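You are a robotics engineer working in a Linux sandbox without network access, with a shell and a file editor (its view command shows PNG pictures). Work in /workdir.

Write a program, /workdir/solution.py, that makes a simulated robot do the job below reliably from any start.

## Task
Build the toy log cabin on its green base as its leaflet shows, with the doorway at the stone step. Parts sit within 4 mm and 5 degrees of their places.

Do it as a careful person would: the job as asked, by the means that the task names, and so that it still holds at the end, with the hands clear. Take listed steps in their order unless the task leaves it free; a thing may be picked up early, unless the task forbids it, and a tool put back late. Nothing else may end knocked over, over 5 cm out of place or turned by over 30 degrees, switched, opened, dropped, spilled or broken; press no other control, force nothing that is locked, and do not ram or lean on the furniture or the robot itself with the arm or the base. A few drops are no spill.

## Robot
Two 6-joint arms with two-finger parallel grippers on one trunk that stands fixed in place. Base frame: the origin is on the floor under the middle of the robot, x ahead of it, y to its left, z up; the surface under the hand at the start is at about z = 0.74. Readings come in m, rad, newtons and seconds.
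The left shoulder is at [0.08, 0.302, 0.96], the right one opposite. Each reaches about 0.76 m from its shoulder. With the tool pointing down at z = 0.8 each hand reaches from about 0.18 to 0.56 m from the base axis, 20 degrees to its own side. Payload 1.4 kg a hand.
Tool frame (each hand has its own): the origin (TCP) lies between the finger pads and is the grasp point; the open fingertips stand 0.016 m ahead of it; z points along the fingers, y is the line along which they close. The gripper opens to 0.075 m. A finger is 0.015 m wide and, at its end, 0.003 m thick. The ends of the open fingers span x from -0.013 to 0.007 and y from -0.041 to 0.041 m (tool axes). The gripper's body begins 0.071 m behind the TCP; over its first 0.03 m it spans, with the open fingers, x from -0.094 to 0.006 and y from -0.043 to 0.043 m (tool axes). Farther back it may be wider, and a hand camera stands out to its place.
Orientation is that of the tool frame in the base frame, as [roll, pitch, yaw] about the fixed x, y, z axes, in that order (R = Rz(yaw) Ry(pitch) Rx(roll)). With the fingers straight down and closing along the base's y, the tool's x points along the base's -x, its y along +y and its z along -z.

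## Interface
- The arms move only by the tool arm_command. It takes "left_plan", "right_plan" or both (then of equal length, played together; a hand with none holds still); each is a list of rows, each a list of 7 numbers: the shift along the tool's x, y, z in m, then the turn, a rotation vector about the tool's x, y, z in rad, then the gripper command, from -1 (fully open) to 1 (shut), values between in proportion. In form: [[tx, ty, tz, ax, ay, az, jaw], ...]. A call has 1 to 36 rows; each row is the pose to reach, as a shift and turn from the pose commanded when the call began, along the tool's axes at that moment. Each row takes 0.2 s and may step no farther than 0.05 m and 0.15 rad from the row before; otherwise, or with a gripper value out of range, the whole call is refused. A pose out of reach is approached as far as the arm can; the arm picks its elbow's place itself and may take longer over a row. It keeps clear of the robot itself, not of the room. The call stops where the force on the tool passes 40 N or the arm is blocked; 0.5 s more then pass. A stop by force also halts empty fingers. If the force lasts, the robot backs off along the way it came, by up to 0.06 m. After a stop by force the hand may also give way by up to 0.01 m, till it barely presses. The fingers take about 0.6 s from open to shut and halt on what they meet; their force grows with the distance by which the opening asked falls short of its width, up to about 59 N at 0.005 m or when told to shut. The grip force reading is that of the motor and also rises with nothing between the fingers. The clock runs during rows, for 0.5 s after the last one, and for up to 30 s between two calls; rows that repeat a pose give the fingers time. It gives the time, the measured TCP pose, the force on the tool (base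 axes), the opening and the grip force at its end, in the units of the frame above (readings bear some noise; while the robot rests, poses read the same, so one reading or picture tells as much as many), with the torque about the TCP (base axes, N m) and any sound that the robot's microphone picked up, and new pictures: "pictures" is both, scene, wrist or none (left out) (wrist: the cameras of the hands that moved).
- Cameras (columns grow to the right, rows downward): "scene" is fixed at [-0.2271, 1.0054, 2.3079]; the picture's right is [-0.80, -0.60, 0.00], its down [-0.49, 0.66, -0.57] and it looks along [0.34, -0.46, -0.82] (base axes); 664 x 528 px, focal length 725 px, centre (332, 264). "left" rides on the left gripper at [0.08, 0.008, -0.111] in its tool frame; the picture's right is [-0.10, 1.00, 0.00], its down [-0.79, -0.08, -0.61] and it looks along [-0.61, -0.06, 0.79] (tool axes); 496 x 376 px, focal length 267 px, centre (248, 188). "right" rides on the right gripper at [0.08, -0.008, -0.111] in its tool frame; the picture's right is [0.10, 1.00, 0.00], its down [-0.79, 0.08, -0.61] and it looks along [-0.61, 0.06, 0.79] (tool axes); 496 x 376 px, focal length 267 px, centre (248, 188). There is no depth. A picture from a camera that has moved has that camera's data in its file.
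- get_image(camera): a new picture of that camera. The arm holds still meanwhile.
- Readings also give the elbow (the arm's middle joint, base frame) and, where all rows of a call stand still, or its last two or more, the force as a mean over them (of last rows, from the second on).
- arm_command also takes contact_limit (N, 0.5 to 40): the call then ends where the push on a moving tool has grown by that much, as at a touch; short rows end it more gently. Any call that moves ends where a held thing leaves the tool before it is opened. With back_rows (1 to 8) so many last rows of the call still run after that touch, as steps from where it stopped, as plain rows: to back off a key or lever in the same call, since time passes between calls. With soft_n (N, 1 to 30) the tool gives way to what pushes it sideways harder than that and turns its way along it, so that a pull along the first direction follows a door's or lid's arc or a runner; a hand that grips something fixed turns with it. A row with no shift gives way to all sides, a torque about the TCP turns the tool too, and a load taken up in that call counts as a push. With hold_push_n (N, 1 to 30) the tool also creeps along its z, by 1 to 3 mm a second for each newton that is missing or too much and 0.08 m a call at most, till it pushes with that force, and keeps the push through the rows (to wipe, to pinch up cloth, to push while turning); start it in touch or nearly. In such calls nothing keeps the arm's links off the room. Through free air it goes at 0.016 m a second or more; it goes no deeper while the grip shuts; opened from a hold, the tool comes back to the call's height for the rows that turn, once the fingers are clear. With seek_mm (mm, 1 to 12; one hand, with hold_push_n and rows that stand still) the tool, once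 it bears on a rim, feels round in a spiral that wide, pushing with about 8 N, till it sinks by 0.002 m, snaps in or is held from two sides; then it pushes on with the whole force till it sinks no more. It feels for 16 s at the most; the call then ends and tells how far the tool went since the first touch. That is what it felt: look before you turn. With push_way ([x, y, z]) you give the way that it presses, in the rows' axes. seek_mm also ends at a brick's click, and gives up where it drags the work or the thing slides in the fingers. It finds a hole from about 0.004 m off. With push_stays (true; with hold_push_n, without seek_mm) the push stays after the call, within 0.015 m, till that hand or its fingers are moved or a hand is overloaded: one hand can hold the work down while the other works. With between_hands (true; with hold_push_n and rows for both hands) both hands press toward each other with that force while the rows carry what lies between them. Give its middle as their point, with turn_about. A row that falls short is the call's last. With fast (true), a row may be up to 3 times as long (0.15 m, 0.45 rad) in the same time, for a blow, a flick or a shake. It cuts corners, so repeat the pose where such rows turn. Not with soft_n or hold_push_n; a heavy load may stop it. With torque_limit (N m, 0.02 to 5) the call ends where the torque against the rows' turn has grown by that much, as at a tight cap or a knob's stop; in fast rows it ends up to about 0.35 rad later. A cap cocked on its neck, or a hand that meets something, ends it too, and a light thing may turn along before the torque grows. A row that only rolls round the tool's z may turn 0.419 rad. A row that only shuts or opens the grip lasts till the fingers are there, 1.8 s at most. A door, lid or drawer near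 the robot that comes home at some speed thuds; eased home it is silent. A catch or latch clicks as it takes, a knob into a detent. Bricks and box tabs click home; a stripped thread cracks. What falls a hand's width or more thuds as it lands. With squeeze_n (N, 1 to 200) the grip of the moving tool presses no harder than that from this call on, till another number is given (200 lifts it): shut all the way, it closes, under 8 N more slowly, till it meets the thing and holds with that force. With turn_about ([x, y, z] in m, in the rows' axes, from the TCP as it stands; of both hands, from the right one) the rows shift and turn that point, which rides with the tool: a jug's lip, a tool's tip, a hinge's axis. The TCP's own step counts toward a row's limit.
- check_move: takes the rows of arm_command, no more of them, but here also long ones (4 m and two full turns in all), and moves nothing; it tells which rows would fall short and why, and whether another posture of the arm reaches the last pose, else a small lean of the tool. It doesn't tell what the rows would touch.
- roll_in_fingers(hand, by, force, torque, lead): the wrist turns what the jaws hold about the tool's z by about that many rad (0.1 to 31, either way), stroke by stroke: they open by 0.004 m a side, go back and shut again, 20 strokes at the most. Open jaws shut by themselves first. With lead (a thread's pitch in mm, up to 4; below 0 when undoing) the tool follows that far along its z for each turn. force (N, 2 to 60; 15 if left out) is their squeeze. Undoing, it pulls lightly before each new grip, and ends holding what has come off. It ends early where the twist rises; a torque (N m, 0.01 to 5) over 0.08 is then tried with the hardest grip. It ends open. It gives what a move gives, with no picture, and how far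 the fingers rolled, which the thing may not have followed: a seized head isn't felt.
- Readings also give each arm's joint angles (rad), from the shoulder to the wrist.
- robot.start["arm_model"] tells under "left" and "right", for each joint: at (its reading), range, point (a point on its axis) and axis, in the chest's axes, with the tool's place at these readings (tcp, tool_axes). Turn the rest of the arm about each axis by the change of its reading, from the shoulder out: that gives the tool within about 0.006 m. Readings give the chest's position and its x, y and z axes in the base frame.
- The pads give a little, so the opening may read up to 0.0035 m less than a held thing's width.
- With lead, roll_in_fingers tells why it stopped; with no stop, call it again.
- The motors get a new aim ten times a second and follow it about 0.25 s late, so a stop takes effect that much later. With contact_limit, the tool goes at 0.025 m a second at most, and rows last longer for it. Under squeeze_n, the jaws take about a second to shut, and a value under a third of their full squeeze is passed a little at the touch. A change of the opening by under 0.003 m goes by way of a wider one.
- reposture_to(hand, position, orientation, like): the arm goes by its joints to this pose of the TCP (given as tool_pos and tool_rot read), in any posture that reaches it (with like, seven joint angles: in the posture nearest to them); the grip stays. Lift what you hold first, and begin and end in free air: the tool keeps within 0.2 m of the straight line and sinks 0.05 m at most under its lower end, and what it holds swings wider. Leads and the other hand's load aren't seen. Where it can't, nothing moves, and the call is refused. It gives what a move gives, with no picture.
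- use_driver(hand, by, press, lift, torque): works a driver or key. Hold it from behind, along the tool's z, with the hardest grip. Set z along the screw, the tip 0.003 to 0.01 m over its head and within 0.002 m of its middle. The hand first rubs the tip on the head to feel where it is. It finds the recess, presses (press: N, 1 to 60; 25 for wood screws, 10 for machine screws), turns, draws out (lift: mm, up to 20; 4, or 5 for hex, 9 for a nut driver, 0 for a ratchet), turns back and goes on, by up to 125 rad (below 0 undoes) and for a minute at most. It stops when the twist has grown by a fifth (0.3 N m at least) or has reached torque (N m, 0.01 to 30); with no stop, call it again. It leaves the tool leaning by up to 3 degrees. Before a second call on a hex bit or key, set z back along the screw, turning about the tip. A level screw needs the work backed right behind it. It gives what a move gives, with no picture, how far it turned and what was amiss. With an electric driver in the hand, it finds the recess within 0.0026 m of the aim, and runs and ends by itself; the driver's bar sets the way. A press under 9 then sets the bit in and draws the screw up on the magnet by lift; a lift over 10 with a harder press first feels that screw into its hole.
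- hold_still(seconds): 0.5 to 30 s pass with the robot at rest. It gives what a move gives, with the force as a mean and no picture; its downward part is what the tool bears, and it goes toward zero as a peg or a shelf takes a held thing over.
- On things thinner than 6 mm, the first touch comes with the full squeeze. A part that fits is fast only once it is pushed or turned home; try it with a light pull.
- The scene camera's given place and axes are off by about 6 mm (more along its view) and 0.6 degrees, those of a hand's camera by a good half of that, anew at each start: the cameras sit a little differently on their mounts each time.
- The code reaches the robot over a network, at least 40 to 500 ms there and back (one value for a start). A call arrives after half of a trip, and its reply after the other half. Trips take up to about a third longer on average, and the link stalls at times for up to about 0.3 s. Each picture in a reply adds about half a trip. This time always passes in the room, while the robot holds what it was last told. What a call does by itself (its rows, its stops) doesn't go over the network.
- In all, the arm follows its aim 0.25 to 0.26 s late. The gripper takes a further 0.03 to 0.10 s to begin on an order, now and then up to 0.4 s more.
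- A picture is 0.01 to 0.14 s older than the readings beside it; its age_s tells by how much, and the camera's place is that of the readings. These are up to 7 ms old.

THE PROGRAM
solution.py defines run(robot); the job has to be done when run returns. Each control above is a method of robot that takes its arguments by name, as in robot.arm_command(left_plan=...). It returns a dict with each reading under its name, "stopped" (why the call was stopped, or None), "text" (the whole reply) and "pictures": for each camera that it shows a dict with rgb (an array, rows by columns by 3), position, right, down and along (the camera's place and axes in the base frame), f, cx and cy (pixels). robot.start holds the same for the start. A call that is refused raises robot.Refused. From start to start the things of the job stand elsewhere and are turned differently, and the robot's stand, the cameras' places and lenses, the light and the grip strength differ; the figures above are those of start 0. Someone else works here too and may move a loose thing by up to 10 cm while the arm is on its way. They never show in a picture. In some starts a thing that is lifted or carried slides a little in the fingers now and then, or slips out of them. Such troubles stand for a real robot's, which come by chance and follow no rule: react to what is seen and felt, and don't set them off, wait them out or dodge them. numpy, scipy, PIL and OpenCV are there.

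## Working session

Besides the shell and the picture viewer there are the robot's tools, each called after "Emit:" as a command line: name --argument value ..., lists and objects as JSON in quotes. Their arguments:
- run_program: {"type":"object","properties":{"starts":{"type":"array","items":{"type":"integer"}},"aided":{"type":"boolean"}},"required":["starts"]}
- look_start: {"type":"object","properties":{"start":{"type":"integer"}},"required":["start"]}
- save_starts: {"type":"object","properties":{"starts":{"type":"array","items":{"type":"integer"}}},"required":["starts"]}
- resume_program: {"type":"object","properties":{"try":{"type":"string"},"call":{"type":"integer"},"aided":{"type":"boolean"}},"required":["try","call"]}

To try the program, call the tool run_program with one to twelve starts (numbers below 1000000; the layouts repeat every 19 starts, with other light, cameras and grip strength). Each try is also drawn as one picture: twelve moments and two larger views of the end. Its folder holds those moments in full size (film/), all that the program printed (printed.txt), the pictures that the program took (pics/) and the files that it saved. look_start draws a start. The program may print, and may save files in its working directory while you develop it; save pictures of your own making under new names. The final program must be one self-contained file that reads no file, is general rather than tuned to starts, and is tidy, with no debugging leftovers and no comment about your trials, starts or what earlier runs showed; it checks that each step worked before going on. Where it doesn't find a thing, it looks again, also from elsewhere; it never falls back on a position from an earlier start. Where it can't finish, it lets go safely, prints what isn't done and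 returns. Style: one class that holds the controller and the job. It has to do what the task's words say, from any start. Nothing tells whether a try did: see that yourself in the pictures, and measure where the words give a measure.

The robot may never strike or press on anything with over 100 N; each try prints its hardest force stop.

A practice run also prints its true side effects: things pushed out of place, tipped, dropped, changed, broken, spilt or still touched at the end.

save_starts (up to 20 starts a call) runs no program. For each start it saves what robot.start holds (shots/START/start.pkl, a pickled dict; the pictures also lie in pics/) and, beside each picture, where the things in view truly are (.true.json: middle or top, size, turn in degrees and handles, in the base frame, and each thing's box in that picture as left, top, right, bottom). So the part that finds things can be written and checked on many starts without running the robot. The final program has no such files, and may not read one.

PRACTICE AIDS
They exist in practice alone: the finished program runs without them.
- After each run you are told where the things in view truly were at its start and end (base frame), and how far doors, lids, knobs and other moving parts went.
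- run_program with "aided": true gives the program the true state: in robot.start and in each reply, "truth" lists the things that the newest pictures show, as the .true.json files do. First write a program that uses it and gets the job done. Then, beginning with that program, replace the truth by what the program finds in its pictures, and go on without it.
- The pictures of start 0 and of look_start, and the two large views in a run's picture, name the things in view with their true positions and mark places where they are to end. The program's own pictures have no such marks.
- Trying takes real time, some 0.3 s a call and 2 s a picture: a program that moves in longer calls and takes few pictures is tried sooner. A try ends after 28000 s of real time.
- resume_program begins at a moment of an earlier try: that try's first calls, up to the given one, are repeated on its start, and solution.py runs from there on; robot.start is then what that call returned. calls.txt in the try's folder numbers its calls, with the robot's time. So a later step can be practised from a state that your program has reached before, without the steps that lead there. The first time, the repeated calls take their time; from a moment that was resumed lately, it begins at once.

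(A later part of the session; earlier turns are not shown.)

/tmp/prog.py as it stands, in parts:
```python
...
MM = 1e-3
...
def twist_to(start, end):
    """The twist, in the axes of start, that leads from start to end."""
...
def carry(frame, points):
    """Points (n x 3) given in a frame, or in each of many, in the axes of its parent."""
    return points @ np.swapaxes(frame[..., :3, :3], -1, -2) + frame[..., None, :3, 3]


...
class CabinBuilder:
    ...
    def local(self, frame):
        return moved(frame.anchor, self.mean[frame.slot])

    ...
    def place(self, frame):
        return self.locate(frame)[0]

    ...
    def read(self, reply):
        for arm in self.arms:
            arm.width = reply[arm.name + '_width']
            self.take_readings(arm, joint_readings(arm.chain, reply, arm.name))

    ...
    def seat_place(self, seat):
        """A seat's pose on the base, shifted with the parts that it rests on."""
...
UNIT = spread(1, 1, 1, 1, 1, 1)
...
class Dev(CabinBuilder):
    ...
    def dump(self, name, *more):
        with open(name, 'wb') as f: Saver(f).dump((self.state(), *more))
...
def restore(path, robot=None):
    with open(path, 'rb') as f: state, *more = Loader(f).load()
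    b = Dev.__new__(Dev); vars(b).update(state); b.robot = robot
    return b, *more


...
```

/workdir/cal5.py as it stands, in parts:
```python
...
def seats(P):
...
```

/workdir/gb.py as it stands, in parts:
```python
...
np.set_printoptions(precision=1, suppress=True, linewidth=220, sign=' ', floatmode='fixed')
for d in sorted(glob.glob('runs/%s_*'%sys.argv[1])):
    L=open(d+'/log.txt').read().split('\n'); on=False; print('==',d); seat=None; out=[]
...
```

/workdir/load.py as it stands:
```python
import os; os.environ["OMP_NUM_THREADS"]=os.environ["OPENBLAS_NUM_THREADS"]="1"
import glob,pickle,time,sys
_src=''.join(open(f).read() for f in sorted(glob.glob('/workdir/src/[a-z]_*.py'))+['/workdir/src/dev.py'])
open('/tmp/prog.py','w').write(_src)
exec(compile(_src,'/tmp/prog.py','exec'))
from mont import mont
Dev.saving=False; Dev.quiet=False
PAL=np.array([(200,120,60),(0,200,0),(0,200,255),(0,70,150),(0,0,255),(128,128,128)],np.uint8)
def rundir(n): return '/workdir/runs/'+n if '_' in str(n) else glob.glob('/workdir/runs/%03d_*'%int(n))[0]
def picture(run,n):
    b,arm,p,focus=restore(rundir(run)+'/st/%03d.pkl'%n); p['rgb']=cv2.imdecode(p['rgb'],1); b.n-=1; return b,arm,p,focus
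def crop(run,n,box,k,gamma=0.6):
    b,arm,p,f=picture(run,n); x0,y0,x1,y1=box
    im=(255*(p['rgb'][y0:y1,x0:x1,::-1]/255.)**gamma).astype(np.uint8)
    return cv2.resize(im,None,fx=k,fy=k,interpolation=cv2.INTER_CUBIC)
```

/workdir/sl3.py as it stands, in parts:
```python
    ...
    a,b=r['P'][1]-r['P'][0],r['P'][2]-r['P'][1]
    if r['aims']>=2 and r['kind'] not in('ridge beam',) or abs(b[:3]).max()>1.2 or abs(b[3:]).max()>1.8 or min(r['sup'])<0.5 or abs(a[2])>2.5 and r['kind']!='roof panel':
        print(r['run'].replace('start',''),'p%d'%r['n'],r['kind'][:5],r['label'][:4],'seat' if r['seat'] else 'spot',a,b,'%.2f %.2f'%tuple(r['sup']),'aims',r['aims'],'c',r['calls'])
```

```bash
cd /workdir && cat > el.py <<'EOF'
from load import *
import re
np.set_printoptions(precision=2, suppress=True, linewidth=220)
# nudges needed per steering against elbow angle, lean and radius
rows=[]
for d in sorted(glob.glob('runs/017_*')+glob.glob('runs/018_*')):
    if d.endswith('017_start2'): continue
    L=open(d+'/log.txt').read().split('\n')[:-1]; idx=[i for i,l in enumerate(L) if ' plan ' in l]+[len(L)-1]
    for i,j in zip(idx,idx[1:]):
        if 'seat' not in L[i]: continue
        g=[l for l in L[i:j] if ' gripped ' in l]; lo=[l for l in L[i:j] if ' lower ' in l or ' aim ' in l]
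        if not g or not lo: continue
        n=int(lo[0].split()[1][1:]); b,arm,p,f=restore(d+'/st/%03d.pkl'%n)
        if not arm.held: continue
        rows.append(dict(run=d[5:],n=n,kind=arm.held.kind,q=arm.angles,label=arm.held.grip.label,first=int(lo[0].split()[0][1:])-int(g[0].split()[0][1:]),aims=sum(' aim ' in l for l in L[i:j]),calls=int(L[j].split()[0][1:])-int(L[i].split()[0][1:]),lim=arm.chain.limits))
pickle.dump(rows,open('el.pkl','wb'))
print(rows[0]['lim'].T)
for name,sel in (('logs',lambda r:'log' in r['kind']),('gable',lambda r:r['kind']=='gable'),('ridge',lambda r:'ridge' in r['kind']),('roof',lambda r:'roof' in r['kind']),('chim',lambda r:'chim' in r['kind'])):
    print(name)
    for a,z in ((0,.7),(.7,.85),(.85,1),(1,1.2),(1.2,1.5),(1.5,1.8),(1.8,3)):
        Q=[r for r in rows if sel(r) and a<=r['q'][2]<z]
        if Q: print('   elbow',a,z,len(Q),'first %.1f aims %.1f calls %.0f'%tuple(np.mean([[r['first'],r['aims'],r['calls']] for r in Q],0)), [r['calls'] for r in Q] if len(Q)<12 else '')
EOF
python3 el.py
```

```text
[[-2.48 -1.44  0.13 -1.44  0.13 -1.96]
 [ 2.92  1.96  2.95  1.44  3.01  1.96]]
logs
   elbow 0 0.7 7 first 15.0 aims 0.3 calls 26 [32, 26, 18, 49, 16, 17, 23]
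   elbow 0.7 0.85 41 first 12.0 aims 0.9 calls 32 
   elbow 0.85 1 47 first 10.7 aims 0.1 calls 20 
   elbow 1 1.2 58 first 10.4 aims 0.1 calls 19 
   elbow 1.2 1.5 47 first 9.3 aims 0.0 calls 17 
   elbow 1.5 1.8 58 first 9.3 aims 0.1 calls 18 
   elbow 1.8 3 21 first 9.2 aims 0.0 calls 18 
gable
   elbow 0 0.7 2 first 10.5 aims 1.5 calls 48 [25, 70]
   elbow 0.7 0.85 11 first 15.4 aims 1.0 calls 45 [37, 22, 14, 16, 19, 22, 245, 50, 22, 20, 26]
   elbow 0.85 1 7 first 13.0 aims 1.1 calls 39 [24, 25, 19, 140, 21, 28, 18]
   elbow 1 1.2 14 first 12.6 aims 0.7 calls 33 
   elbow 1.2 1.5 9 first 11.2 aims 0.6 calls 28 [21, 13, 16, 98, 34, 13, 18, 19, 18]
   elbow 1.5 1.8 4 first 13.0 aims 0.0 calls 22 [20, 14, 26, 29]
   elbow 1.8 3 3 first 9.3 aims 0.0 calls 20 [23, 15, 23]
ridge
   elbow 0 0.7 1 first 26.0 aims 5.0 calls 186 [186]
   elbow 0.7 0.85 2 first 11.5 aims 0.5 calls 32 [32, 33]
   elbow 0.85 1 2 first 13.5 aims 0.5 calls 48 [70, 26]
   elbow 1 1.2 7 first 12.9 aims 4.3 calls 126 [105, 72, 30, 169, 283, 121, 99]
   elbow 1.2 1.5 5 first 9.6 aims 3.4 calls 83 [136, 33, 30, 184, 31]
   elbow 1.5 1.8 13 first 12.8 aims 2.5 calls 64 
   elbow 1.8 3 1 first 16.0 aims 9.0 calls 147 [147]
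roof
   elbow 0 0.7 5 first 11.4 aims 0.6 calls 28 [29, 55, 18, 19, 17]
   elbow 0.7 0.85 9 first 16.8 aims 1.7 calls 58 [31, 48, 27, 41, 35, 214, 86, 20, 24]
   elbow 0.85 1 6 first 11.0 aims 0.8 calls 34 [17, 19, 17, 38, 78, 32]
   elbow 1 1.2 7 first 10.6 aims 0.9 calls 28 [20, 19, 23, 16, 71, 17, 30]
   elbow 1.2 1.5 8 first 9.5 aims 0.8 calls 28 [20, 48, 33, 24, 33, 15, 20, 30]
   elbow 1.5 1.8 2 first 9.5 aims 0.5 calls 23 [27, 19]
   elbow 1.8 3 13 first 10.4 aims 1.3 calls 34 
chim
   elbow 0 0.7 2 first 20.0 aims 4.5 calls 128 [220, 35]
   elbow 0.7 0.85 2 first 10.0 aims 0.0 calls 30 [32, 27]
   elbow 0.85 1 4 first 11.5 aims 0.2 calls 30 [31, 21, 29, 37]
   elbow 1 1.2 8 first 16.8 aims 0.1 calls 41 [30, 58, 44, 53, 24, 36, 45, 38]
   elbow 1.2 1.5 5 first 12.0 aims 0.2 calls 31 [27, 36, 29, 33, 30]
   elbow 1.5 1.8 2 first 9.5 aims 0.0 calls 26 [29, 22]
   elbow 1.8 3 1 first 9.0 aims 0.0 calls 25 [25]
```

```bash
cd /workdir && cat > rf2.py <<'EOF'
from load import *
import re
np.set_printoptions(precision=1, suppress=True, linewidth=220, sign=' ', floatmode='fixed')
for d in sorted(glob.glob('runs/%s_*'%sys.argv[1])):
    if d.endswith('017_start2'): continue
    L=open(d+'/log.txt').read().split('\n')[:-1]; seat=None
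    for i,l in enumerate(L):
        if ' plan ' in l:
            seat=int(l.split()[-1]) if 'roof' in l and 'seat' in l else None; lab=l[l.index('('):l.index(')')+1]; k=0
        if seat and ' lower ' in l:
            n=int(l.split()[1][1:]); k+=1
            if k>3: continue
            b=restore(d+'/st/%03d.pkl'%(n+1))[0]; S=b.seats[seat]; side=np.sign(S.place[1,3])
            q=min([q for q in b.parts if q.kind=='roof panel'],key=lambda q:norm((inv(b.place(b.base))@b.place(q))[:3,3]-S.place[:3,3]))
            P=inv(b.place(b.base))@b.place(q); P=P@min(q.solid.symmetries,key=lambda t:norm(twist_to(S.place,P@t)[3:]))
            G=b.seat_place(S); pts=np.array([(0,-side*33.25,0),(0,side*33.25,0)])*MM; e=(carry(P,pts)-carry(G,pts))/MM*[1,side,1]
            r=[q for q in b.parts if q.kind=='ridge beam'][0]; ry=(b.local(r)[1,3]-(G[1,3]-S.place[1,3]))/MM*side
            arm=[a for a in b.arms if not a.parked][0]; cam=(inv(b.place(b.base))@b.place(arm.camera))[:3,3]-S.place[:3,3]
            off=np.array(eval(l[l.index('['):l.index(']')+1]))
            print(d[5:].replace('start',''),'p%d'%n,k,'MISS' if ' aim ' in L[i+1] else ' ok ',lab.ljust(24),'cam',(cam*[1,side,1]*1000).round().astype(int),'x %.1f'%e[:,0].mean(),'top(out,up)',e[0,1:],'eave',e[1,1:],'ridge out %.1f'%ry,'pitch %.1f'%(twist_to(G,P)/UNIT)[4],l.split()[-1])
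EOF
python3 rf2.py 018
```

```text
018_38 p348 1  ok  (0, 0, 90, 20, 0, 0)     cam [  8 -42 142] x 0.5 top(out,up) [-0.2  2.6] eave [-1.0  1.3] ridge out 0.7 pitch 0.4 0.67
018_38 p355 1 MISS (0, 0, 90, 20, 0, 0)     cam [  9 -57 157] x -1.3 top(out,up) [-0.5 11.0] eave [  1.2  14.2] ridge out -0.5 pitch 0.6 0.89
018_38 p358 2  ok  (0, 0, 90, 20, 0, 0)     cam [ 13 -58 170] x 0.4 top(out,up) [-1.0  0.6] eave [-1.0  0.6] ridge out -0.3 pitch 0.0 0.7
018_39 p148 1 MISS (0, 0, 90, 40, 0, 0)     cam [ -9 -89 135] x -1.8 top(out,up) [  1.3  16.3] eave [  0.6  15.1] ridge out 0.4 pitch -0.3 0.4
018_39 p153 2  ok  (0, 0, 90, 40, 0, 0)     cam [ -7 -86 125] x -0.6 top(out,up) [ 1.1  4.9] eave [-0.5  2.3] ridge out 0.5 pitch -0.2 0.4
018_39 p164 1  ok  (0, -26, 90, 50, 0, 0)   cam [ -4 163 -50] x 1.3 top(out,up) [-0.5  1.9] eave [-0.9  1.3] ridge out -0.8 pitch -0.6 0.46
018_40 p145 1  ok  (0, -15, 90, 55, 0, 0)   cam [   9 -124  101] x -0.7 top(out,up) [ 0.7  3.0] eave [-0.0  1.8] ridge out 0.9 pitch -0.9 0.77
018_40 p153 1  ok  (0, 0, 90, 30, 0, 0)     cam [  10  148    8] x -0.6 top(out,up) [-0.3  1.6] eave [ 0.1  2.4] ridge out -1.1 pitch -0.2 0.48
018_42 p291 1 MISS (0, -15, 90, 55, 0, 0)   cam [  11 -123  109] x -0.3 top(out,up) [  2.1  13.8] eave [  1.9  13.5] ridge out 0.4 pitch -0.7 0.74
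018_42 p293 2 MISS (0, -15, 90, 55, 0, 0)   cam [  11 -122  109] x -0.5 top(out,up) [  2.7  13.5] eave [  2.4  12.9] ridge out 0.3 pitch -1.8 0.75
018_42 p298 3  ok  (0, -15, 90, 55, 0, 0)   cam [  12 -123  112] x -0.5 top(out,up) [ 0.1 -0.1] eave [ 0.1 -0.1] ridge out 0.1 pitch 0.0 0.76
018_42 p311 1  ok  (0, 0, 90, 0, 0, 0)      cam [  12  130   83] x 0.8 top(out,up) [ 0.0  0.4] eave [ 1.3  2.7] ridge out -0.7 pitch 0.1 0.68
018_43 p143 1  ok  (0, 0, 90, 45, 0, 0)     cam [ 12 -99 141] x 0.4 top(out,up) [-1.0  0.6] eave [-1.0  0.6] ridge out 0.1 pitch 0.0 0.62
018_43 p150 1  ok  (0, 0, 90, 10, 0, 0)     cam [  13  147   61] x 0.8 top(out,up) [ 0.9  1.3] eave [ 1.7  2.7] ridge out -0.3 pitch -0.2 0.73
018_44 p204 1  ok  (0, -15, 90, 50, 0, 0)   cam [  -7 -127  113] x 0.3 top(out,up) [-0.6  0.4] eave [-0.8  0.1] ridge out 0.2 pitch 0.0 0.88
018_44 p212 1 MISS (0, 0, 90, 40, 0, 0)     cam [-10 160  -4] x -2.1 top(out,up) [ 3.1  9.7] eave [  4.4  12.1] ridge out -0.4 pitch 1.1 0.76
018_44 p215 2 MISS (0, 0, 90, 40, 0, 0)     cam [ -4 152  -8] x 2.8 top(out,up) [-3.4 12.8] eave [-3.4 12.8] ridge out -0.4 pitch 0.3 0.68
018_44 p218 3  ok  (0, 0, 90, 40, 0, 0)     cam [-10 155 -22] x -0.5 top(out,up) [-0.0  2.0] eave [-0.5  1.3] ridge out -0.4 pitch -1.0 0.59
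018_44 p283 1  ok  (0, -15, 90, 50, 0, 0)   cam [  -7 -129  109] x -0.7 top(out,up) [-0.2  0.0] eave [ 0.0  0.3] ridge out -0.6 pitch 0.2 0.9
018_44 p315 1  ok  (0, -15, 90, 50, 0, 0)   cam [  -5 -126  106] x 1.6 top(out,up) [ 0.9  0.4] eave [ 0.2 -0.9] ridge out 0.2 pitch 0.2 0.76
018_44 p325 1 MISS (0, 0, 90, 0, 0, 0)      cam [   9  132   99] x 1.7 top(out,up) [-2.0 18.3] eave [-2.1 18.1] ridge out 0.3 pitch -0.6 0.77
018_44 p328 2 MISS (0, 0, 90, 0, 0, 0)      cam [   8  131  100] x -1.0 top(out,up) [-1.8 17.2] eave [-1.7 17.4] ridge out -1.0 pitch -1.0 0.68
018_44 p332 3 MISS (0, 0, 90, 0, 0, 0)      cam [  11  125  105] x 0.8 top(out,up) [-3.1 13.1] eave [-1.3 16.2] ridge out -1.2 pitch -0.7 0.67
018_44 p352 1 MISS (0, 0, 90, 55, 0, 0)     cam [  -5 -118  100] x -2.2 top(out,up) [  4.1  10.7] eave [  4.0  10.5] ridge out 3.0 pitch 1.7 0.9
018_44 p356 2 MISS (0, 0, 90, 55, 0, 0)     cam [  -6 -121  104] x -1.3 top(out,up) [  0.6  15.2] eave [-1.2 12.1] ridge out 2.8 pitch 0.8 0.76
018_44 p361 3 MISS (0, 0, 90, 55, 0, 0)     cam [  -6 -120  105] x -0.3 top(out,up) [  2.4  17.4] eave [  0.1  13.6] ridge out 3.4 pitch 1.3 0.83
018_44 p402 1 MISS (0, -15, 90, 50, 0, 0)   cam [  -6 -128  127] x -1.8 top(out,up) [  0.4  17.9] eave [-2.5 13.4] ridge out 2.1 pitch 0.7 0.82
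018_44 p407 2 MISS (0, -15, 90, 50, 0, 0)   cam [  -7 -131  126] x -0.7 top(out,up) [-0.8 20.4] eave [-3.3 16.5] ridge out 2.0 pitch 0.3 0.8
018_44 p411 3 MISS (0, -15, 90, 50, 0, 0)   cam [  -6 -131  125] x -0.4 top(out,up) [-1.0 18.9] eave [-3.8 14.5] ridge out 0.9 pitch 0.2 0.79
018_44 p423 1 MISS (0, 0, 90, 0, 0, 0)      cam [  10  132  100] x 4.2 top(out,up) [  0.1  15.6] eave [  1.5  18.1] ridge out -0.8 pitch -1.6 0.65
018_44 p426 2  ok  (0, 0, 90, 0, 0, 0)      cam [   7  129   88] x -0.8 top(out,up) [-1.0  0.7] eave [ 1.2  4.7] ridge out -0.6 pitch -0.2 0.54
018_48 p169 1  ok  (0, 0, 90, 30, 0, 0)     cam [-10 -67 134] x 0.5 top(out,up) [ 1.2  3.1] eave [ 0.0  1.1] ridge out 0.6 pitch 0.1 0.56
018_48 p176 1  ok  (0, -15, 90, 10, 0, 0)   cam [   5  164   51] x -0.3 top(out,up) [-0.4  1.4] eave [ 0.4  2.9] ridge out -0.6 pitch -0.1 0.69
018_49 p295 1  ok  (0, 0, 90, 50, 0, 0)     cam [  -8 -102  116] x 0.0 top(out,up) [-1.0  0.6] eave [-1.0  0.6] ridge out 0.4 pitch 0.0 0.32
018_49 p303 1 MISS (-38, 0, 90, 40, 0, 0)   cam [-31 154  -9] x 2.6 top(out,up) [  2.4  12.8] eave [  2.7  13.4] ridge out -0.7 pitch -1.9 0.69
018_49 p306 2 MISS (-38, 0, 90, 40, 0, 0)   cam [-32 150 -10] x 1.0 top(out,up) [-1.6 12.4] eave [-1.6 12.4] ridge out -1.1 pitch -1.4 0.73
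018_49 p309 3  ok  (-38, 0, 90, 40, 0, 0)   cam [-33 149   5] x 0.3 top(out,up) [-0.4  0.3] eave [-0.4  0.3] ridge out -1.6 pitch 0.0 0.48
018_50 p244 1  ok  (0, 0, 90, 50, 0, 0)     cam [  -6 -104  100] x -0.2 top(out,up) [ 0.6  0.7] eave [ 0.1 -0.2] ridge out 0.3 pitch 0.6 0.56
018_50 p254 1 MISS (38, 0, 90, -10, 0, 0)   cam [-45 121 117] x -1.2 top(out,up) [-0.7 14.0] eave [  0.4  16.0] ridge out -0.3 pitch 0.2 0.83
018_50 p258 2  ok  (38, 0, 90, -10, 0, 0)   cam [-44 120 107] x -0.9 top(out,up) [ 0.4  1.1] eave [ 2.1  4.1] ridge out -0.4 pitch 0.4 0.45
018_52 p208 1 MISS (0, 0, 90, 10, 0, 0)     cam [  10  145   74] x 1.5 top(out,up) [  1.1  15.9] eave [  2.0  17.5] ridge out -0.0 pitch 1.0 0.62
018_52 p212 2 MISS (0, 0, 90, 10, 0, 0)     cam [   7  141   76] x -0.1 top(out,up) [-1.8 12.3] eave [  0.1  15.9] ridge out 0.1 pitch 0.2 0.6
018_52 p215 3 MISS (0, 0, 90, 10, 0, 0)     cam [   9  143   79] x 0.1 top(out,up) [  0.5  16.1] eave [  1.8  18.4] ridge out -0.1 pitch 2.5 0.56
018_52 p238 1 MISS (0, 0, 90, 0, 0, 0)      cam [  10  129   96] x 1.2 top(out,up) [-0.2 16.8] eave [  0.8  18.6] ridge out -0.0 pitch 1.8 0.78
018_52 p241 2 MISS (0, 0, 90, 0, 0, 0)      cam [   5  131   91] x -0.5 top(out,up) [-0.3 17.3] eave [-0.4 17.1] ridge out 0.0 pitch 0.9 0.82
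018_52 p245 3  ok  (0, 0, 90, 0, 0, 0)      cam [   6  128   79] x -0.3 top(out,up) [-0.5  0.3] eave [ 0.2  1.4] ridge out 0.3 pitch 0.1 0.55
018_54 p189 1  ok  (0, 0, 90, 10, 0, 0)     cam [ -4 -34 164] x -0.6 top(out,up) [-0.1  0.0] eave [-0.1  0.0] ridge out 0.4 pitch 0.0 0.92
018_54 p201 1 MISS (0, 0, 90, 0, 0, 0)      cam [   7  133   92] x -2.2 top(out,up) [  1.1  14.2] eave [  1.8  15.5] ridge out -0.3 pitch 1.6 0.56
018_54 p205 2  ok  (0, 0, 90, 0, 0, 0)      cam [   6  130   83] x -0.1 top(out,up) [-0.3  1.0] eave [ 0.9  3.3] ridge out -0.1 pitch 0.1 0.48
```

```bash
cd /workdir && sed -i "s#b=restore(d+'/st/%03d.pkl'%(n+1))\[0\]; S=b.seats\[seat\]#b,arm,p,f=picture(d[5:],n); b.quiet=True; f.expected=0; b.observe(arm,p,f); S=b.seats[seat]#; s#if k>3: continue#if k>3 or ' aim ' not in L[i+1] and k==1: continue#" rf2.py && sed -i "s#'pitch %.1f'%(twist_to(G,P)/UNIT)\[4\]#'pitch %.1f'%(twist_to(G,P)/UNIT)[4],'aimed',off#" rf2.py && (python3 rf2.py 018 > /tmp/a & python3 rf2.py 017 > /tmp/b; wait; cat /tmp/a /tmp/b)
```

```text
018_38 p355 1 MISS (0, 0, 90, 20, 0, 0)     cam [  9 -56 147] x -1.2 top(out,up) [-0.0  0.7] eave [ 1.7  3.9] ridge out -0.5 pitch 0.6 aimed [ 0.1 -0.5] 0.89
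018_38 p358 2  ok  (0, 0, 90, 20, 0, 0)     cam [ 12 -58 147] x 0.4 top(out,up) [-1.2  1.7] eave [ 0.5  4.8] ridge out -0.3 pitch -0.1 aimed [ 0.2  0.0] 0.7
018_39 p148 1 MISS (0, 0, 90, 40, 0, 0)     cam [ -8 -89 123] x 0.0 top(out,up) [-0.1  3.4] eave [-1.1  1.8] ridge out 0.4 pitch -0.6 aimed [ 0.9  1.1] 0.4
018_39 p153 2  ok  (0, 0, 90, 40, 0, 0)     cam [ -7 -86 125] x -0.1 top(out,up) [ 0.2  4.2] eave [-1.5  1.3] ridge out 0.5 pitch -0.1 aimed [-0.4 -0.8] 0.4
018_42 p291 1 MISS (0, -15, 90, 55, 0, 0)   cam [  11 -122  100] x -0.5 top(out,up) [ 3.0  4.5] eave [ 2.9  4.3] ridge out 0.4 pitch -0.7 aimed [-0.6  0.8] 0.74
018_42 p293 2 MISS (0, -15, 90, 55, 0, 0)   cam [  10 -121  101] x -0.8 top(out,up) [ 3.6  4.8] eave [ 3.3  4.4] ridge out 0.3 pitch -1.7 aimed [-0.2 -0.8] 0.75
018_42 p298 3  ok  (0, -15, 90, 55, 0, 0)   cam [  11 -122   98] x -0.5 top(out,up) [ 0.7  1.0] eave [ 0.0 -0.2] ridge out 0.1 pitch 0.2 aimed [-0.5  1.1] 0.76
018_44 p212 1 MISS (0, 0, 90, 40, 0, 0)     cam [ -8 158 -15] x -0.7 top(out,up) [ 1.2  1.1] eave [ 2.2  2.9] ridge out -0.4 pitch 0.8 aimed [-0.4  0.4] 0.76
018_44 p215 2 MISS (0, 0, 90, 40, 0, 0)     cam [ -4 151 -13] x 2.4 top(out,up) [-4.2  9.4] eave [-4.5  8.9] ridge out -0.4 pitch 0.1 aimed [ 0.8 -0.9] 0.68
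018_44 p218 3  ok  (0, 0, 90, 40, 0, 0)     cam [ -7 157 -22] x 0.4 top(out,up) [ 1.7  2.5] eave [ 1.2  1.6] ridge out -0.4 pitch 0.1 aimed [ 0.0 -0.1] 0.59
018_44 p325 1 MISS (0, 0, 90, 0, 0, 0)      cam [   8  132   91] x 0.9 top(out,up) [-2.1 10.1] eave [-2.1 10.0] ridge out 0.3 pitch -0.8 aimed [-0.2 -0.1] 0.77
018_44 p328 2 MISS (0, 0, 90, 0, 0, 0)      cam [   9  132   89] x 0.1 top(out,up) [-1.0  5.1] eave [-0.7  5.4] ridge out -1.0 pitch -1.3 aimed [-0.3 -0.1] 0.68
018_44 p332 3 MISS (0, 0, 90, 0, 0, 0)      cam [  11  125   99] x -0.1 top(out,up) [-3.6  7.7] eave [-2.0 10.8] ridge out -1.2 pitch -0.6 aimed [-0.3 -0.7] 0.67
018_44 p352 1 MISS (0, 0, 90, 55, 0, 0)     cam [  -3 -117   96] x -0.0 top(out,up) [ 5.1  6.8] eave [ 5.3  7.1] ridge out 3.0 pitch 1.4 aimed [-0.2 -1.1] 0.9
018_44 p356 2 MISS (0, 0, 90, 55, 0, 0)     cam [  -5 -120   98] x 0.3 top(out,up) [ 2.1  9.5] eave [ 0.5  6.8] ridge out 2.8 pitch 0.5 aimed [-0.3 -0.9] 0.76
018_44 p361 3 MISS (0, 0, 90, 55, 0, 0)     cam [  -5 -119   96] x 0.7 top(out,up) [ 2.6  8.6] eave [ 0.3  4.8] ridge out 3.4 pitch 1.3 aimed [ 0.8 -1.5] 0.83
018_44 p402 1 MISS (0, -15, 90, 50, 0, 0)   cam [  -5 -127  116] x -1.5 top(out,up) [ 1.3  6.8] eave [-1.6  2.3] ridge out 2.1 pitch 0.6 aimed [-0.9  0.6] 0.82
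018_44 p407 2 MISS (0, -15, 90, 50, 0, 0)   cam [  -6 -130  113] x -0.2 top(out,up) [ 0.5  7.5] eave [-1.9  3.6] ridge out 2.0 pitch 0.2 aimed [-1.4  1.9] 0.8
018_44 p411 3 MISS (0, -15, 90, 50, 0, 0)   cam [  -6 -130  113] x -0.1 top(out,up) [-0.3  7.1] eave [-3.1  2.6] ridge out 0.9 pitch 0.1 aimed [-0.3  0.4] 0.79
018_44 p423 1 MISS (0, 0, 90, 0, 0, 0)      cam [  10  132   89] x 4.8 top(out,up) [ 0.5  4.4] eave [ 1.9  7.1] ridge out -0.8 pitch -1.8 aimed [ 0.9 -0.3] 0.65
018_44 p426 2  ok  (0, 0, 90, 0, 0, 0)      cam [   9  129   88] x -0.0 top(out,up) [-0.5  0.2] eave [ 1.7  4.3] ridge out -0.6 pitch -0.1 aimed [-0.8 -0.9] 0.54
018_49 p303 1 MISS (-38, 0, 90, 40, 0, 0)   cam [-33 152 -18] x 0.8 top(out,up) [ 0.7  5.1] eave [ 0.8  5.2] ridge out -0.6 pitch -1.4 aimed [-0.5  1.1] 0.69
018_49 p306 2 MISS (-38, 0, 90, 40, 0, 0)   cam [-33 150 -16] x -0.1 top(out,up) [-1.3  6.8] eave [-1.4  6.7] ridge out -1.1 pitch -1.3 aimed [ 0.4 -0.7] 0.73
018_49 p309 3  ok  (-38, 0, 90, 40, 0, 0)   cam [-32 153 -18] x 0.3 top(out,up) [-0.5  0.2] eave [ 0.1  1.2] ridge out -1.6 pitch -0.1 aimed [-0.1 -1.0] 0.48
018_50 p254 1 MISS (38, 0, 90, -10, 0, 0)   cam [-44 120 111] x 0.3 top(out,up) [-1.7  8.5] eave [-0.8 10.2] ridge out -0.3 pitch 0.0 aimed [ 0.2  0.7] 0.83
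018_50 p258 2  ok  (38, 0, 90, -10, 0, 0)   cam [-44 121 107] x -1.6 top(out,up) [ 1.0  0.8] eave [ 2.7  3.9] ridge out -0.4 pitch 0.7 aimed [ 1.0 -0.7] 0.45
018_52 p208 1 MISS (0, 0, 90, 10, 0, 0)     cam [   8  145   64] x 0.4 top(out,up) [ 1.0  5.7] eave [ 1.9  7.3] ridge out -0.0 pitch 0.9 aimed [-0.4  1.0] 0.62
018_52 p212 2 MISS (0, 0, 90, 10, 0, 0)     cam [   8  140   72] x 0.8 top(out,up) [-2.2  8.4] eave [-0.3 12.0] ridge out 0.1 pitch 0.0 aimed [-0.2 -0.6] 0.6
018_52 p215 3 MISS (0, 0, 90, 10, 0, 0)     cam [   8  141   68] x -1.4 top(out,up) [-0.7  4.3] eave [ 1.1  7.7] ridge out 0.0 pitch 2.2 aimed [ 0.5 -0.6] 0.56
018_52 p238 1 MISS (0, 0, 90, 0, 0, 0)      cam [   9  130   84] x -0.5 top(out,up) [ 1.1  4.2] eave [ 2.2  6.2] ridge out -0.0 pitch 2.1 aimed [-0.3 -1.2] 0.78
018_52 p241 2 MISS (0, 0, 90, 0, 0, 0)      cam [   4  131   80] x -0.9 top(out,up) [ 0.2  6.0] eave [ 0.1  5.9] ridge out 0.0 pitch 1.0 aimed [ 0.2 -0.7] 0.82
018_52 p245 3  ok  (0, 0, 90, 0, 0, 0)      cam [   5  128   79] x -1.0 top(out,up) [-1.2  0.5] eave [-0.7  1.4] ridge out 0.3 pitch 0.3 aimed [ 0.7  0.8] 0.55
018_54 p201 1 MISS (0, 0, 90, 0, 0, 0)      cam [   8  132   84] x -0.8 top(out,up) [-0.6  6.3] eave [-0.1  7.3] ridge out -0.3 pitch 1.1 aimed [-0.5  0.3] 0.56
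018_54 p205 2  ok  (0, 0, 90, 0, 0, 0)      cam [   7  131   83] x -0.3 top(out,up) [ 0.3  0.3] eave [ 1.7  2.8] ridge out -0.1 pitch 0.2 aimed [ 0.2  0.3] 0.48Traceback (most recent call last):
  File "/workdir/rf2.py", line 19, in <module>
    off=np.array(eval(l[l.index('['):l.index(']')+1]))
                 ~~~~^^^^^^^^^^^^^^^^^^^^^^^^^^^^^^^^
  File "<string>", line 1
    [ 1.5  3.1  4.8  0.4 -1.2  0.4]
      ^^^^^^^^
SyntaxError: invalid syntax. Perhaps you forgot a comma?
```

```bash
cd /workdir; ls; wc -l src/*; cat build.sh; cat src/d_job.py
```

```text
P_new.pkl
__pycache__
a1.py
a2.py
a3.py
a4.py
a5.py
a6.py
a7.py
a8.py
aims.py
ap1.py
ap2.py
ap3.py
ap4.py
ap5.py
ap6.py
b9.pkl
bl.py
build.sh
c3.pkl
c5.pkl
c9.pkl
cal0.py
cal1.py
cal2.py
cal3.py
cal4.py
cal5.py
chk.py
col0.py
col1.py
col2.py
cols.npy
cv.py
d1.py
d10.py
d11.py
d12.py
d13.py
d14.py
d2.py
d3.py
d4.py
d5.py
d6.py
d7.py
d8.py
d9.pkl
d9.py
drift.py
e1.py
e2.py
e3.py
e4.py
e5.py
e5b.py
ed.py
el.pkl
el.py
err0.py
err1.py
exp_lib.py
f.pkl
gb.py
hs.py
kin.py
lay.pkl
lay0.py
lay1.py
layouts.pkl
load.py
m1.py
mont.py
off0.py
ph.py
pics
pl0.py
ref0.py
ref1.py
ref2.py
ref3.py
rf.py
rf2.py
rg.py
rg2.py
rh.py
rh2.py
rt.py
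runs
scams.pkl
seg.sh
shots
sl0.py
sl1.py
sl2.pkl
sl2.py
sl3.py
sm.py
solution.py
src
src_012
src_013
src_015
src_017
src_018
st0.py
st1.py
st2.py
start0
sw0.py
t.py
t0.py
t017.py
t1.py
t2.py
t3.py
t4.py
t5.py
t6.py
t7.py
t8.py
tm.py
top0.py
top1.py
v
vis0.py
vw.py
z1.py
   234 src/a_geometry.py
   296 src/b_vision.py
   141 src/c_arms.py
   169 src/d_job.py
    91 src/dev.py
   157 src/e_class.py
     0 src/extra.py
   201 src/f_look.py
   230 src/g_move.py
    77 src/h_survey.py
   136 src/i_plan.py
   215 src/j_work.py
    71 src/z_run.py
  2018 total
#!/bin/bash
# build.sh dev [resume-state] | final
cd /workdir
if [ "$1" = final ]; then cat src/[a-z]_*.py | grep -v '# DEV$' > solution.py
else (cat src/[a-z]_*.py src/dev.py; echo "RESUME = '$2'"; cat src/extra.py 2>/dev/null) > solution.py; fi
python3 -m py_compile solution.py && wc -l solution.py


# The room. The table is mapped in small square cells.

CELL = 0.005
CELL_X, CELL_Y = np.arange(TABLE_FRONT, 0.9, CELL), np.arange(-0.66, 0.66, CELL)
CELLS = np.array([(x, y, TABLE_Z) for x in CELL_X for y in CELL_Y])
IN_REACH = (np.hypot(CELLS[:, 0] - 0.06, abs(CELLS[:, 1]) - 0.28) < 0.76) & (CELLS[:, 0] > 0.17)


def level(place, height):
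    """The upright pose at this height that is nearest to a given one."""
    return pose((*place[:2, 3], height), (0, 0, np.arctan2(place[1, 0], place[0, 0])))


def levelling(place):
    """Turns a twist from the axes of a pose into those of the upright pose nearest to it."""
    return adjoint(inv(level(place, place[2, 3])) @ place)


def leaflet_place(table):
    """Finds the leaflet's front edge in a map that is above zero where the table shows."""
    table = np.sign(table).reshape(len(CELL_X), -1).astype(np.float32)
    offsets = np.stack(np.mgrid[-56:57, -56:57, :1], -1)[:, :, 0] * CELL
    guesses = []
    for yaw in range(-30, 31, 2):
        x, y, _ = np.moveaxis(offsets @ turned('z', yaw)[:3, :3], -1, 0)
        pattern = np.where((x > 0) & (abs(y) < 0.21), -1, 1) * (abs(x) < 0.03) * (abs(y) < 0.25)
        scores = cv2.filter2D(table, -1, pattern.astype(np.float32), borderType=cv2.BORDER_CONSTANT).ravel()
        scores *= (CELLS[:, 0] > 0.45) & (abs(CELLS[:, 1]) < 0.3)
        guesses.append((scores.max() / abs(pattern).sum(), pose(CELLS[scores.argmax()]) @ turned('z', yaw)))
    return max(guesses, key=lambda guess: guess[0])


# The cabin, in the steps of its leaflet. Its frame is that of the base, with the stone step at -y.

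KINDS = ['long log', 'medium log', 'short log', 'gable', 'ridge beam', 'roof panel', 'chimney']


def new_stage(hover, rim, depth, capture):
    """A stretch of a part's way down, by three heights over its seat: where it is lined up, where it
    has to pass a rim, and how far down it then has to get. The rim takes in offsets (x, y) up to capture.
    """
    return Record(hover=hover * MM, rim=rim * MM, depth=depth * MM, capture=np.array(capture) * MM)


def new_seat(step, kind, position, yaw=0, slope=0):
    """A place in the cabin. A part comes down to it in stages, and bears on others with some slack."""
    notch, snug = [(8.5, 3, 1.2, (1.6, 1.6))], (0.5, 0.5)
    bearings, stages, slack = {
        'long log': ([(-55, 0, -4.75), (55, 0, -4.75)], notch, snug),
        'medium log': ([(-40, 0, -4.75), (40, 0, -4.75)], notch, snug),
        'short log': ([(0, 0, -4.75)], notch, snug),
        'gable': ([(-40, 0, 4), (40, 0, 4)], notch, (1.5, 0.5)),
        'ridge beam': ([(-55, 0, 3.8), (55, 0, 3.8)],
                       [(17.5, 10.3, 8.2, (3, 0.8)), (6.5, 3.3, 0, (1.2, 3))], (0.3, 0)),
        'roof panel': ([(-55, 0, 0), (55, 0, 0)], [(15, 6.5, 1.5, (1.6, 2))], (1.5, 0)),
        'chimney': ([(0, 0, 0)], [(18, 12, 9, (0.9, 0.9)), (4, 1, 1.5, (0.9, 0.9))], (0, 0))}[kind]
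    return Record(step=step, kind=kind, bearings=np.array(bearings) * MM, slack=np.array([*slack, 0.3]) * MM,
                  stages=[new_stage(*stage) for stage in stages],
                  place=pose(np.array(position) * MM) @ turned('z', yaw) @ turned('x', slope))


def cabin_seats():
    seats = []
    for step, z in ((2, 32.1), (4, 51.9)):
        seats += [new_seat(step, 'long log', (0, 40, z))]
        seats += [new_seat(step, 'short log', (x, -40, z)) for x in both(55)]
        seats += [new_seat(step + 1, 'medium log', (x, 0, z + 9.9), 90) for x in both(55)]
    seats += [new_seat(6, 'long log', (0, y, 71.7)) for y in both(40)]
    seats += [new_seat(7, 'gable', (x, 0, 72.3), 90) for x in both(55)]
    seats += [new_seat(8, 'ridge beam', (0, 0, 107.5))]
    seats += [new_seat(9, 'roof panel', (0, side * 37.1, 104.5), 0, -side * 30) for side in both(1)]
    return seats + [new_seat(10, 'chimney', (0, 0, 129.5))]


SEATS = cabin_seats()

# How well a held part is lined up before it is lowered.
FINE = {'long log': spread(0.7, 0.7, 2, 3, 0.8, 0.45), 'medium log': spread(0.7, 0.7, 2, 3, 1, 0.6),
        'short log': spread(0.8, 0.8, 2, 3, 2, 1.5), 'gable': spread(0.7, 0.6, 2, 1.5, 1, 0.5),
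        'ridge beam': spread(0.7, 0.35, 2, 2, 0.8, 0.25), 'roof panel': spread(0.7, 0.9, 2.5, 3, 0.8, 0.6),
        'chimney': spread(0.4, 0.4, 2, 2, 2, 2)}

# How far a seated part may shift when it is let go or knocked, and when a part above it is pushed.
KNOCK, JOLT = spread(1.2, 1.2, 2, 2, 1.5, 1.5), spread(0.4, 0.5, 0.05, 0.3, 0.05, 0.25)

# Grips. For each hold: its middle (x, y), the height of the fingertips, the hand's yaw in the
# part's frame, the width between the pads, and how much less good it is than the best.

OPEN = 0.075
SQUEEZE = 30
LEANS = (-30, -20, -10, 0, 10, 20, 30, 40, 45, 50, 55, 59)
HOLDS = {
    'long log': [(x, 0, -7.3, 0, 21, cost) for x, cost in ((-12, 0), (-30, 0.5), (15, 1.5), (-70, 4), (70, 5))],
    'medium log': [(x, 0, -7.3, 0, 21, cost) for x, cost in ((-3, 0), (-18, 0.3), (15, 1), (-57, 4), (57, 5))],
    'short log': [(0, 0, -7.3, 90, 54, 0), (-20, 0, -7.3, 0, 21, 1), (0, 0, -7.3, 0, 21, 1),
                  (20, 0, -7.3, 0, 21, 1.5)],
    'gable': [(-14, 0, 18, 0, 17.8, 0), (-32, 0, 12, 0, 17.8, 0.5), (15, 0, 18, 0, 17.8, 1.5),
              (-10, 0, 34, 0, 17.8, 2), (-65, 0, 5, 0, 17.8, 4), (60, 0, 5, 0, 17.8, 5)],
    'ridge beam': [(-14, 0, 5, 0, 12, 0), (-30, 0, 5, 0, 12, 0.5), (15, 0, 5, 0, 12, 1.5),
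                   (0, 0, 22.5, 90, 6.5, 2), (-72, 0, 4, 0, 12, 4), (-74, 0, 12, 0, 12, 5)],
    'roof panel': [(0, 0, 5, 90, 5.4, 0), (0, -15, 5, 90, 5.4, 0.7), (0, -26, 5, 90, 5.4, 3),
                   *[(x, y, 5, 90, 5.4, (abs(x) - y) / 20) for x in (-76, -38, 38, 76) for y in (0, -26)],
                   (-20, 0, -3.5, 0, 66.5, 2), (-55, 0, -3.5, 0, 66.5, 3)],
    'chimney': [(0, 0, 17, 0, 26, 0), (0, 0, 21, 0, 26, 2), (-6, 0, 21, 0, 26, 8)]}


def way_out(hands):
    """The steepest way up between the planes of a hand's pads."""
    across = hands[..., :3, 1]
    return unit(UP - across * across[..., 2:])


@lru_cache
def grips_for(kind):
    """All ways to hold a part, as poses of the tool in the part's frame.

    The hand may lean, or roll round a log. It may also enter askew or rolled, so that the closing
    fingers swing or tip the part into line. Such grips, those at an end and those with much lean
    leave more doubt of how the part lies over its seat.
    """
    grips, height, steepest = [], SHAPES[kind].high[2] / MM, 40 if kind == 'roof panel' else 25
    for x, y, tips, yaw, width, cost in HOLDS[kind]:
        middle, rise = np.array([x, y, 0]) * MM, height - tips
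        rounded = kind.endswith('log') and yaw == 0
        rolls = (8, 16, 24) if rounded else (16,) if abs(x) > 50 and width < 30 and yaw == 0 else ()
        slants = [(0, askew) for askew in (0, -30, -15, 15, 30)] + [(side * roll, 0) for roll in rolls for side in both(1)]
        for lean, (roll, askew) in product(LEANS, slants):
            tip = 0 if rounded else roll
            span = width / np.cos(askew * DEG) + (2.6 * rise + 12) * np.tan(abs(askew) * DEG) + abs(tip)
            if span > 68:
                continue
            opening = min(OPEN, round((span + 16 - abs(roll) * 0.35) / 2) * 2 * MM)
            tool = hand_pose((0, 0, 0), yaw, lean, roll)
            tool[:3, 3] = middle - carry(tool, np.array([[-1, 0, 10]]) * MM)[0]
            balls = hand_balls(opening)
            lowest = carry(tool, balls[balls[:, 3] == 0, :3])[:, 2].min()
            tool[:3, 3] += way_out(tool) * ((tips - abs(roll) / 20) * MM - lowest) / way_out(tool)[2]
            entry = pose(middle) @ turned('z', askew) @ pose(-middle) @ tool
            grips.append(Record(tool=turned('x', -tip) @ tool, entry=entry, rise=rise * MM, width=width * MM,
                                least=max(width / 2, width - 5) * MM, opening=opening, rounded=rounded,
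                                swings=bool(askew or tip),
                                doubt=(max(lean - steepest, 0) / 10) ** 2 + 6 * (abs(x) > 50) + 4 * bool(askew or tip),
                                label=(x, y, yaw, lean, roll, askew),  # DEV
                                cost=cost + ((lean - 5) / 28) ** 2 + (roll / 10) ** 2 + abs(askew + tip) / 5))
    return grips


def grip_values(kind, name):
    return np.array([getattr(grip, name) for grip in grips_for(kind)])


def next_aim(misses, stages, sight):
    """The offset from a seat that suits most of the errors of sight which the misses so far leave possible."""
    def fits(offset, capture):
        return (1 / (1 + np.exp(np.minimum(abs(offset - errors) - capture, 0.01) / (0.25 * MM)))).prod(-1)

    errors = np.stack(np.mgrid[-12:13, -12:13], -1).reshape(-1, 2) * 0.25 * MM
    capture = np.min([stage.capture for stage in stages], 0)
    doubt = np.diag(capture / 2) ** 2 + np.outer(sight, sight) * (1.2 * MM) ** 2
    odds = np.exp(-(errors @ inv(doubt) * errors).sum(1) / 2)
    for offset, stage in misses:
        odds *= 1 - 0.9 * fits(offset, stage.capture)
    return errors[(fits(errors[:, None], capture) @ odds).argmax()]


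def cheapest_of(moves):
    return min((move for move in moves if np.isfinite(move.cost)), key=lambda move: move.cost, default=None)
```

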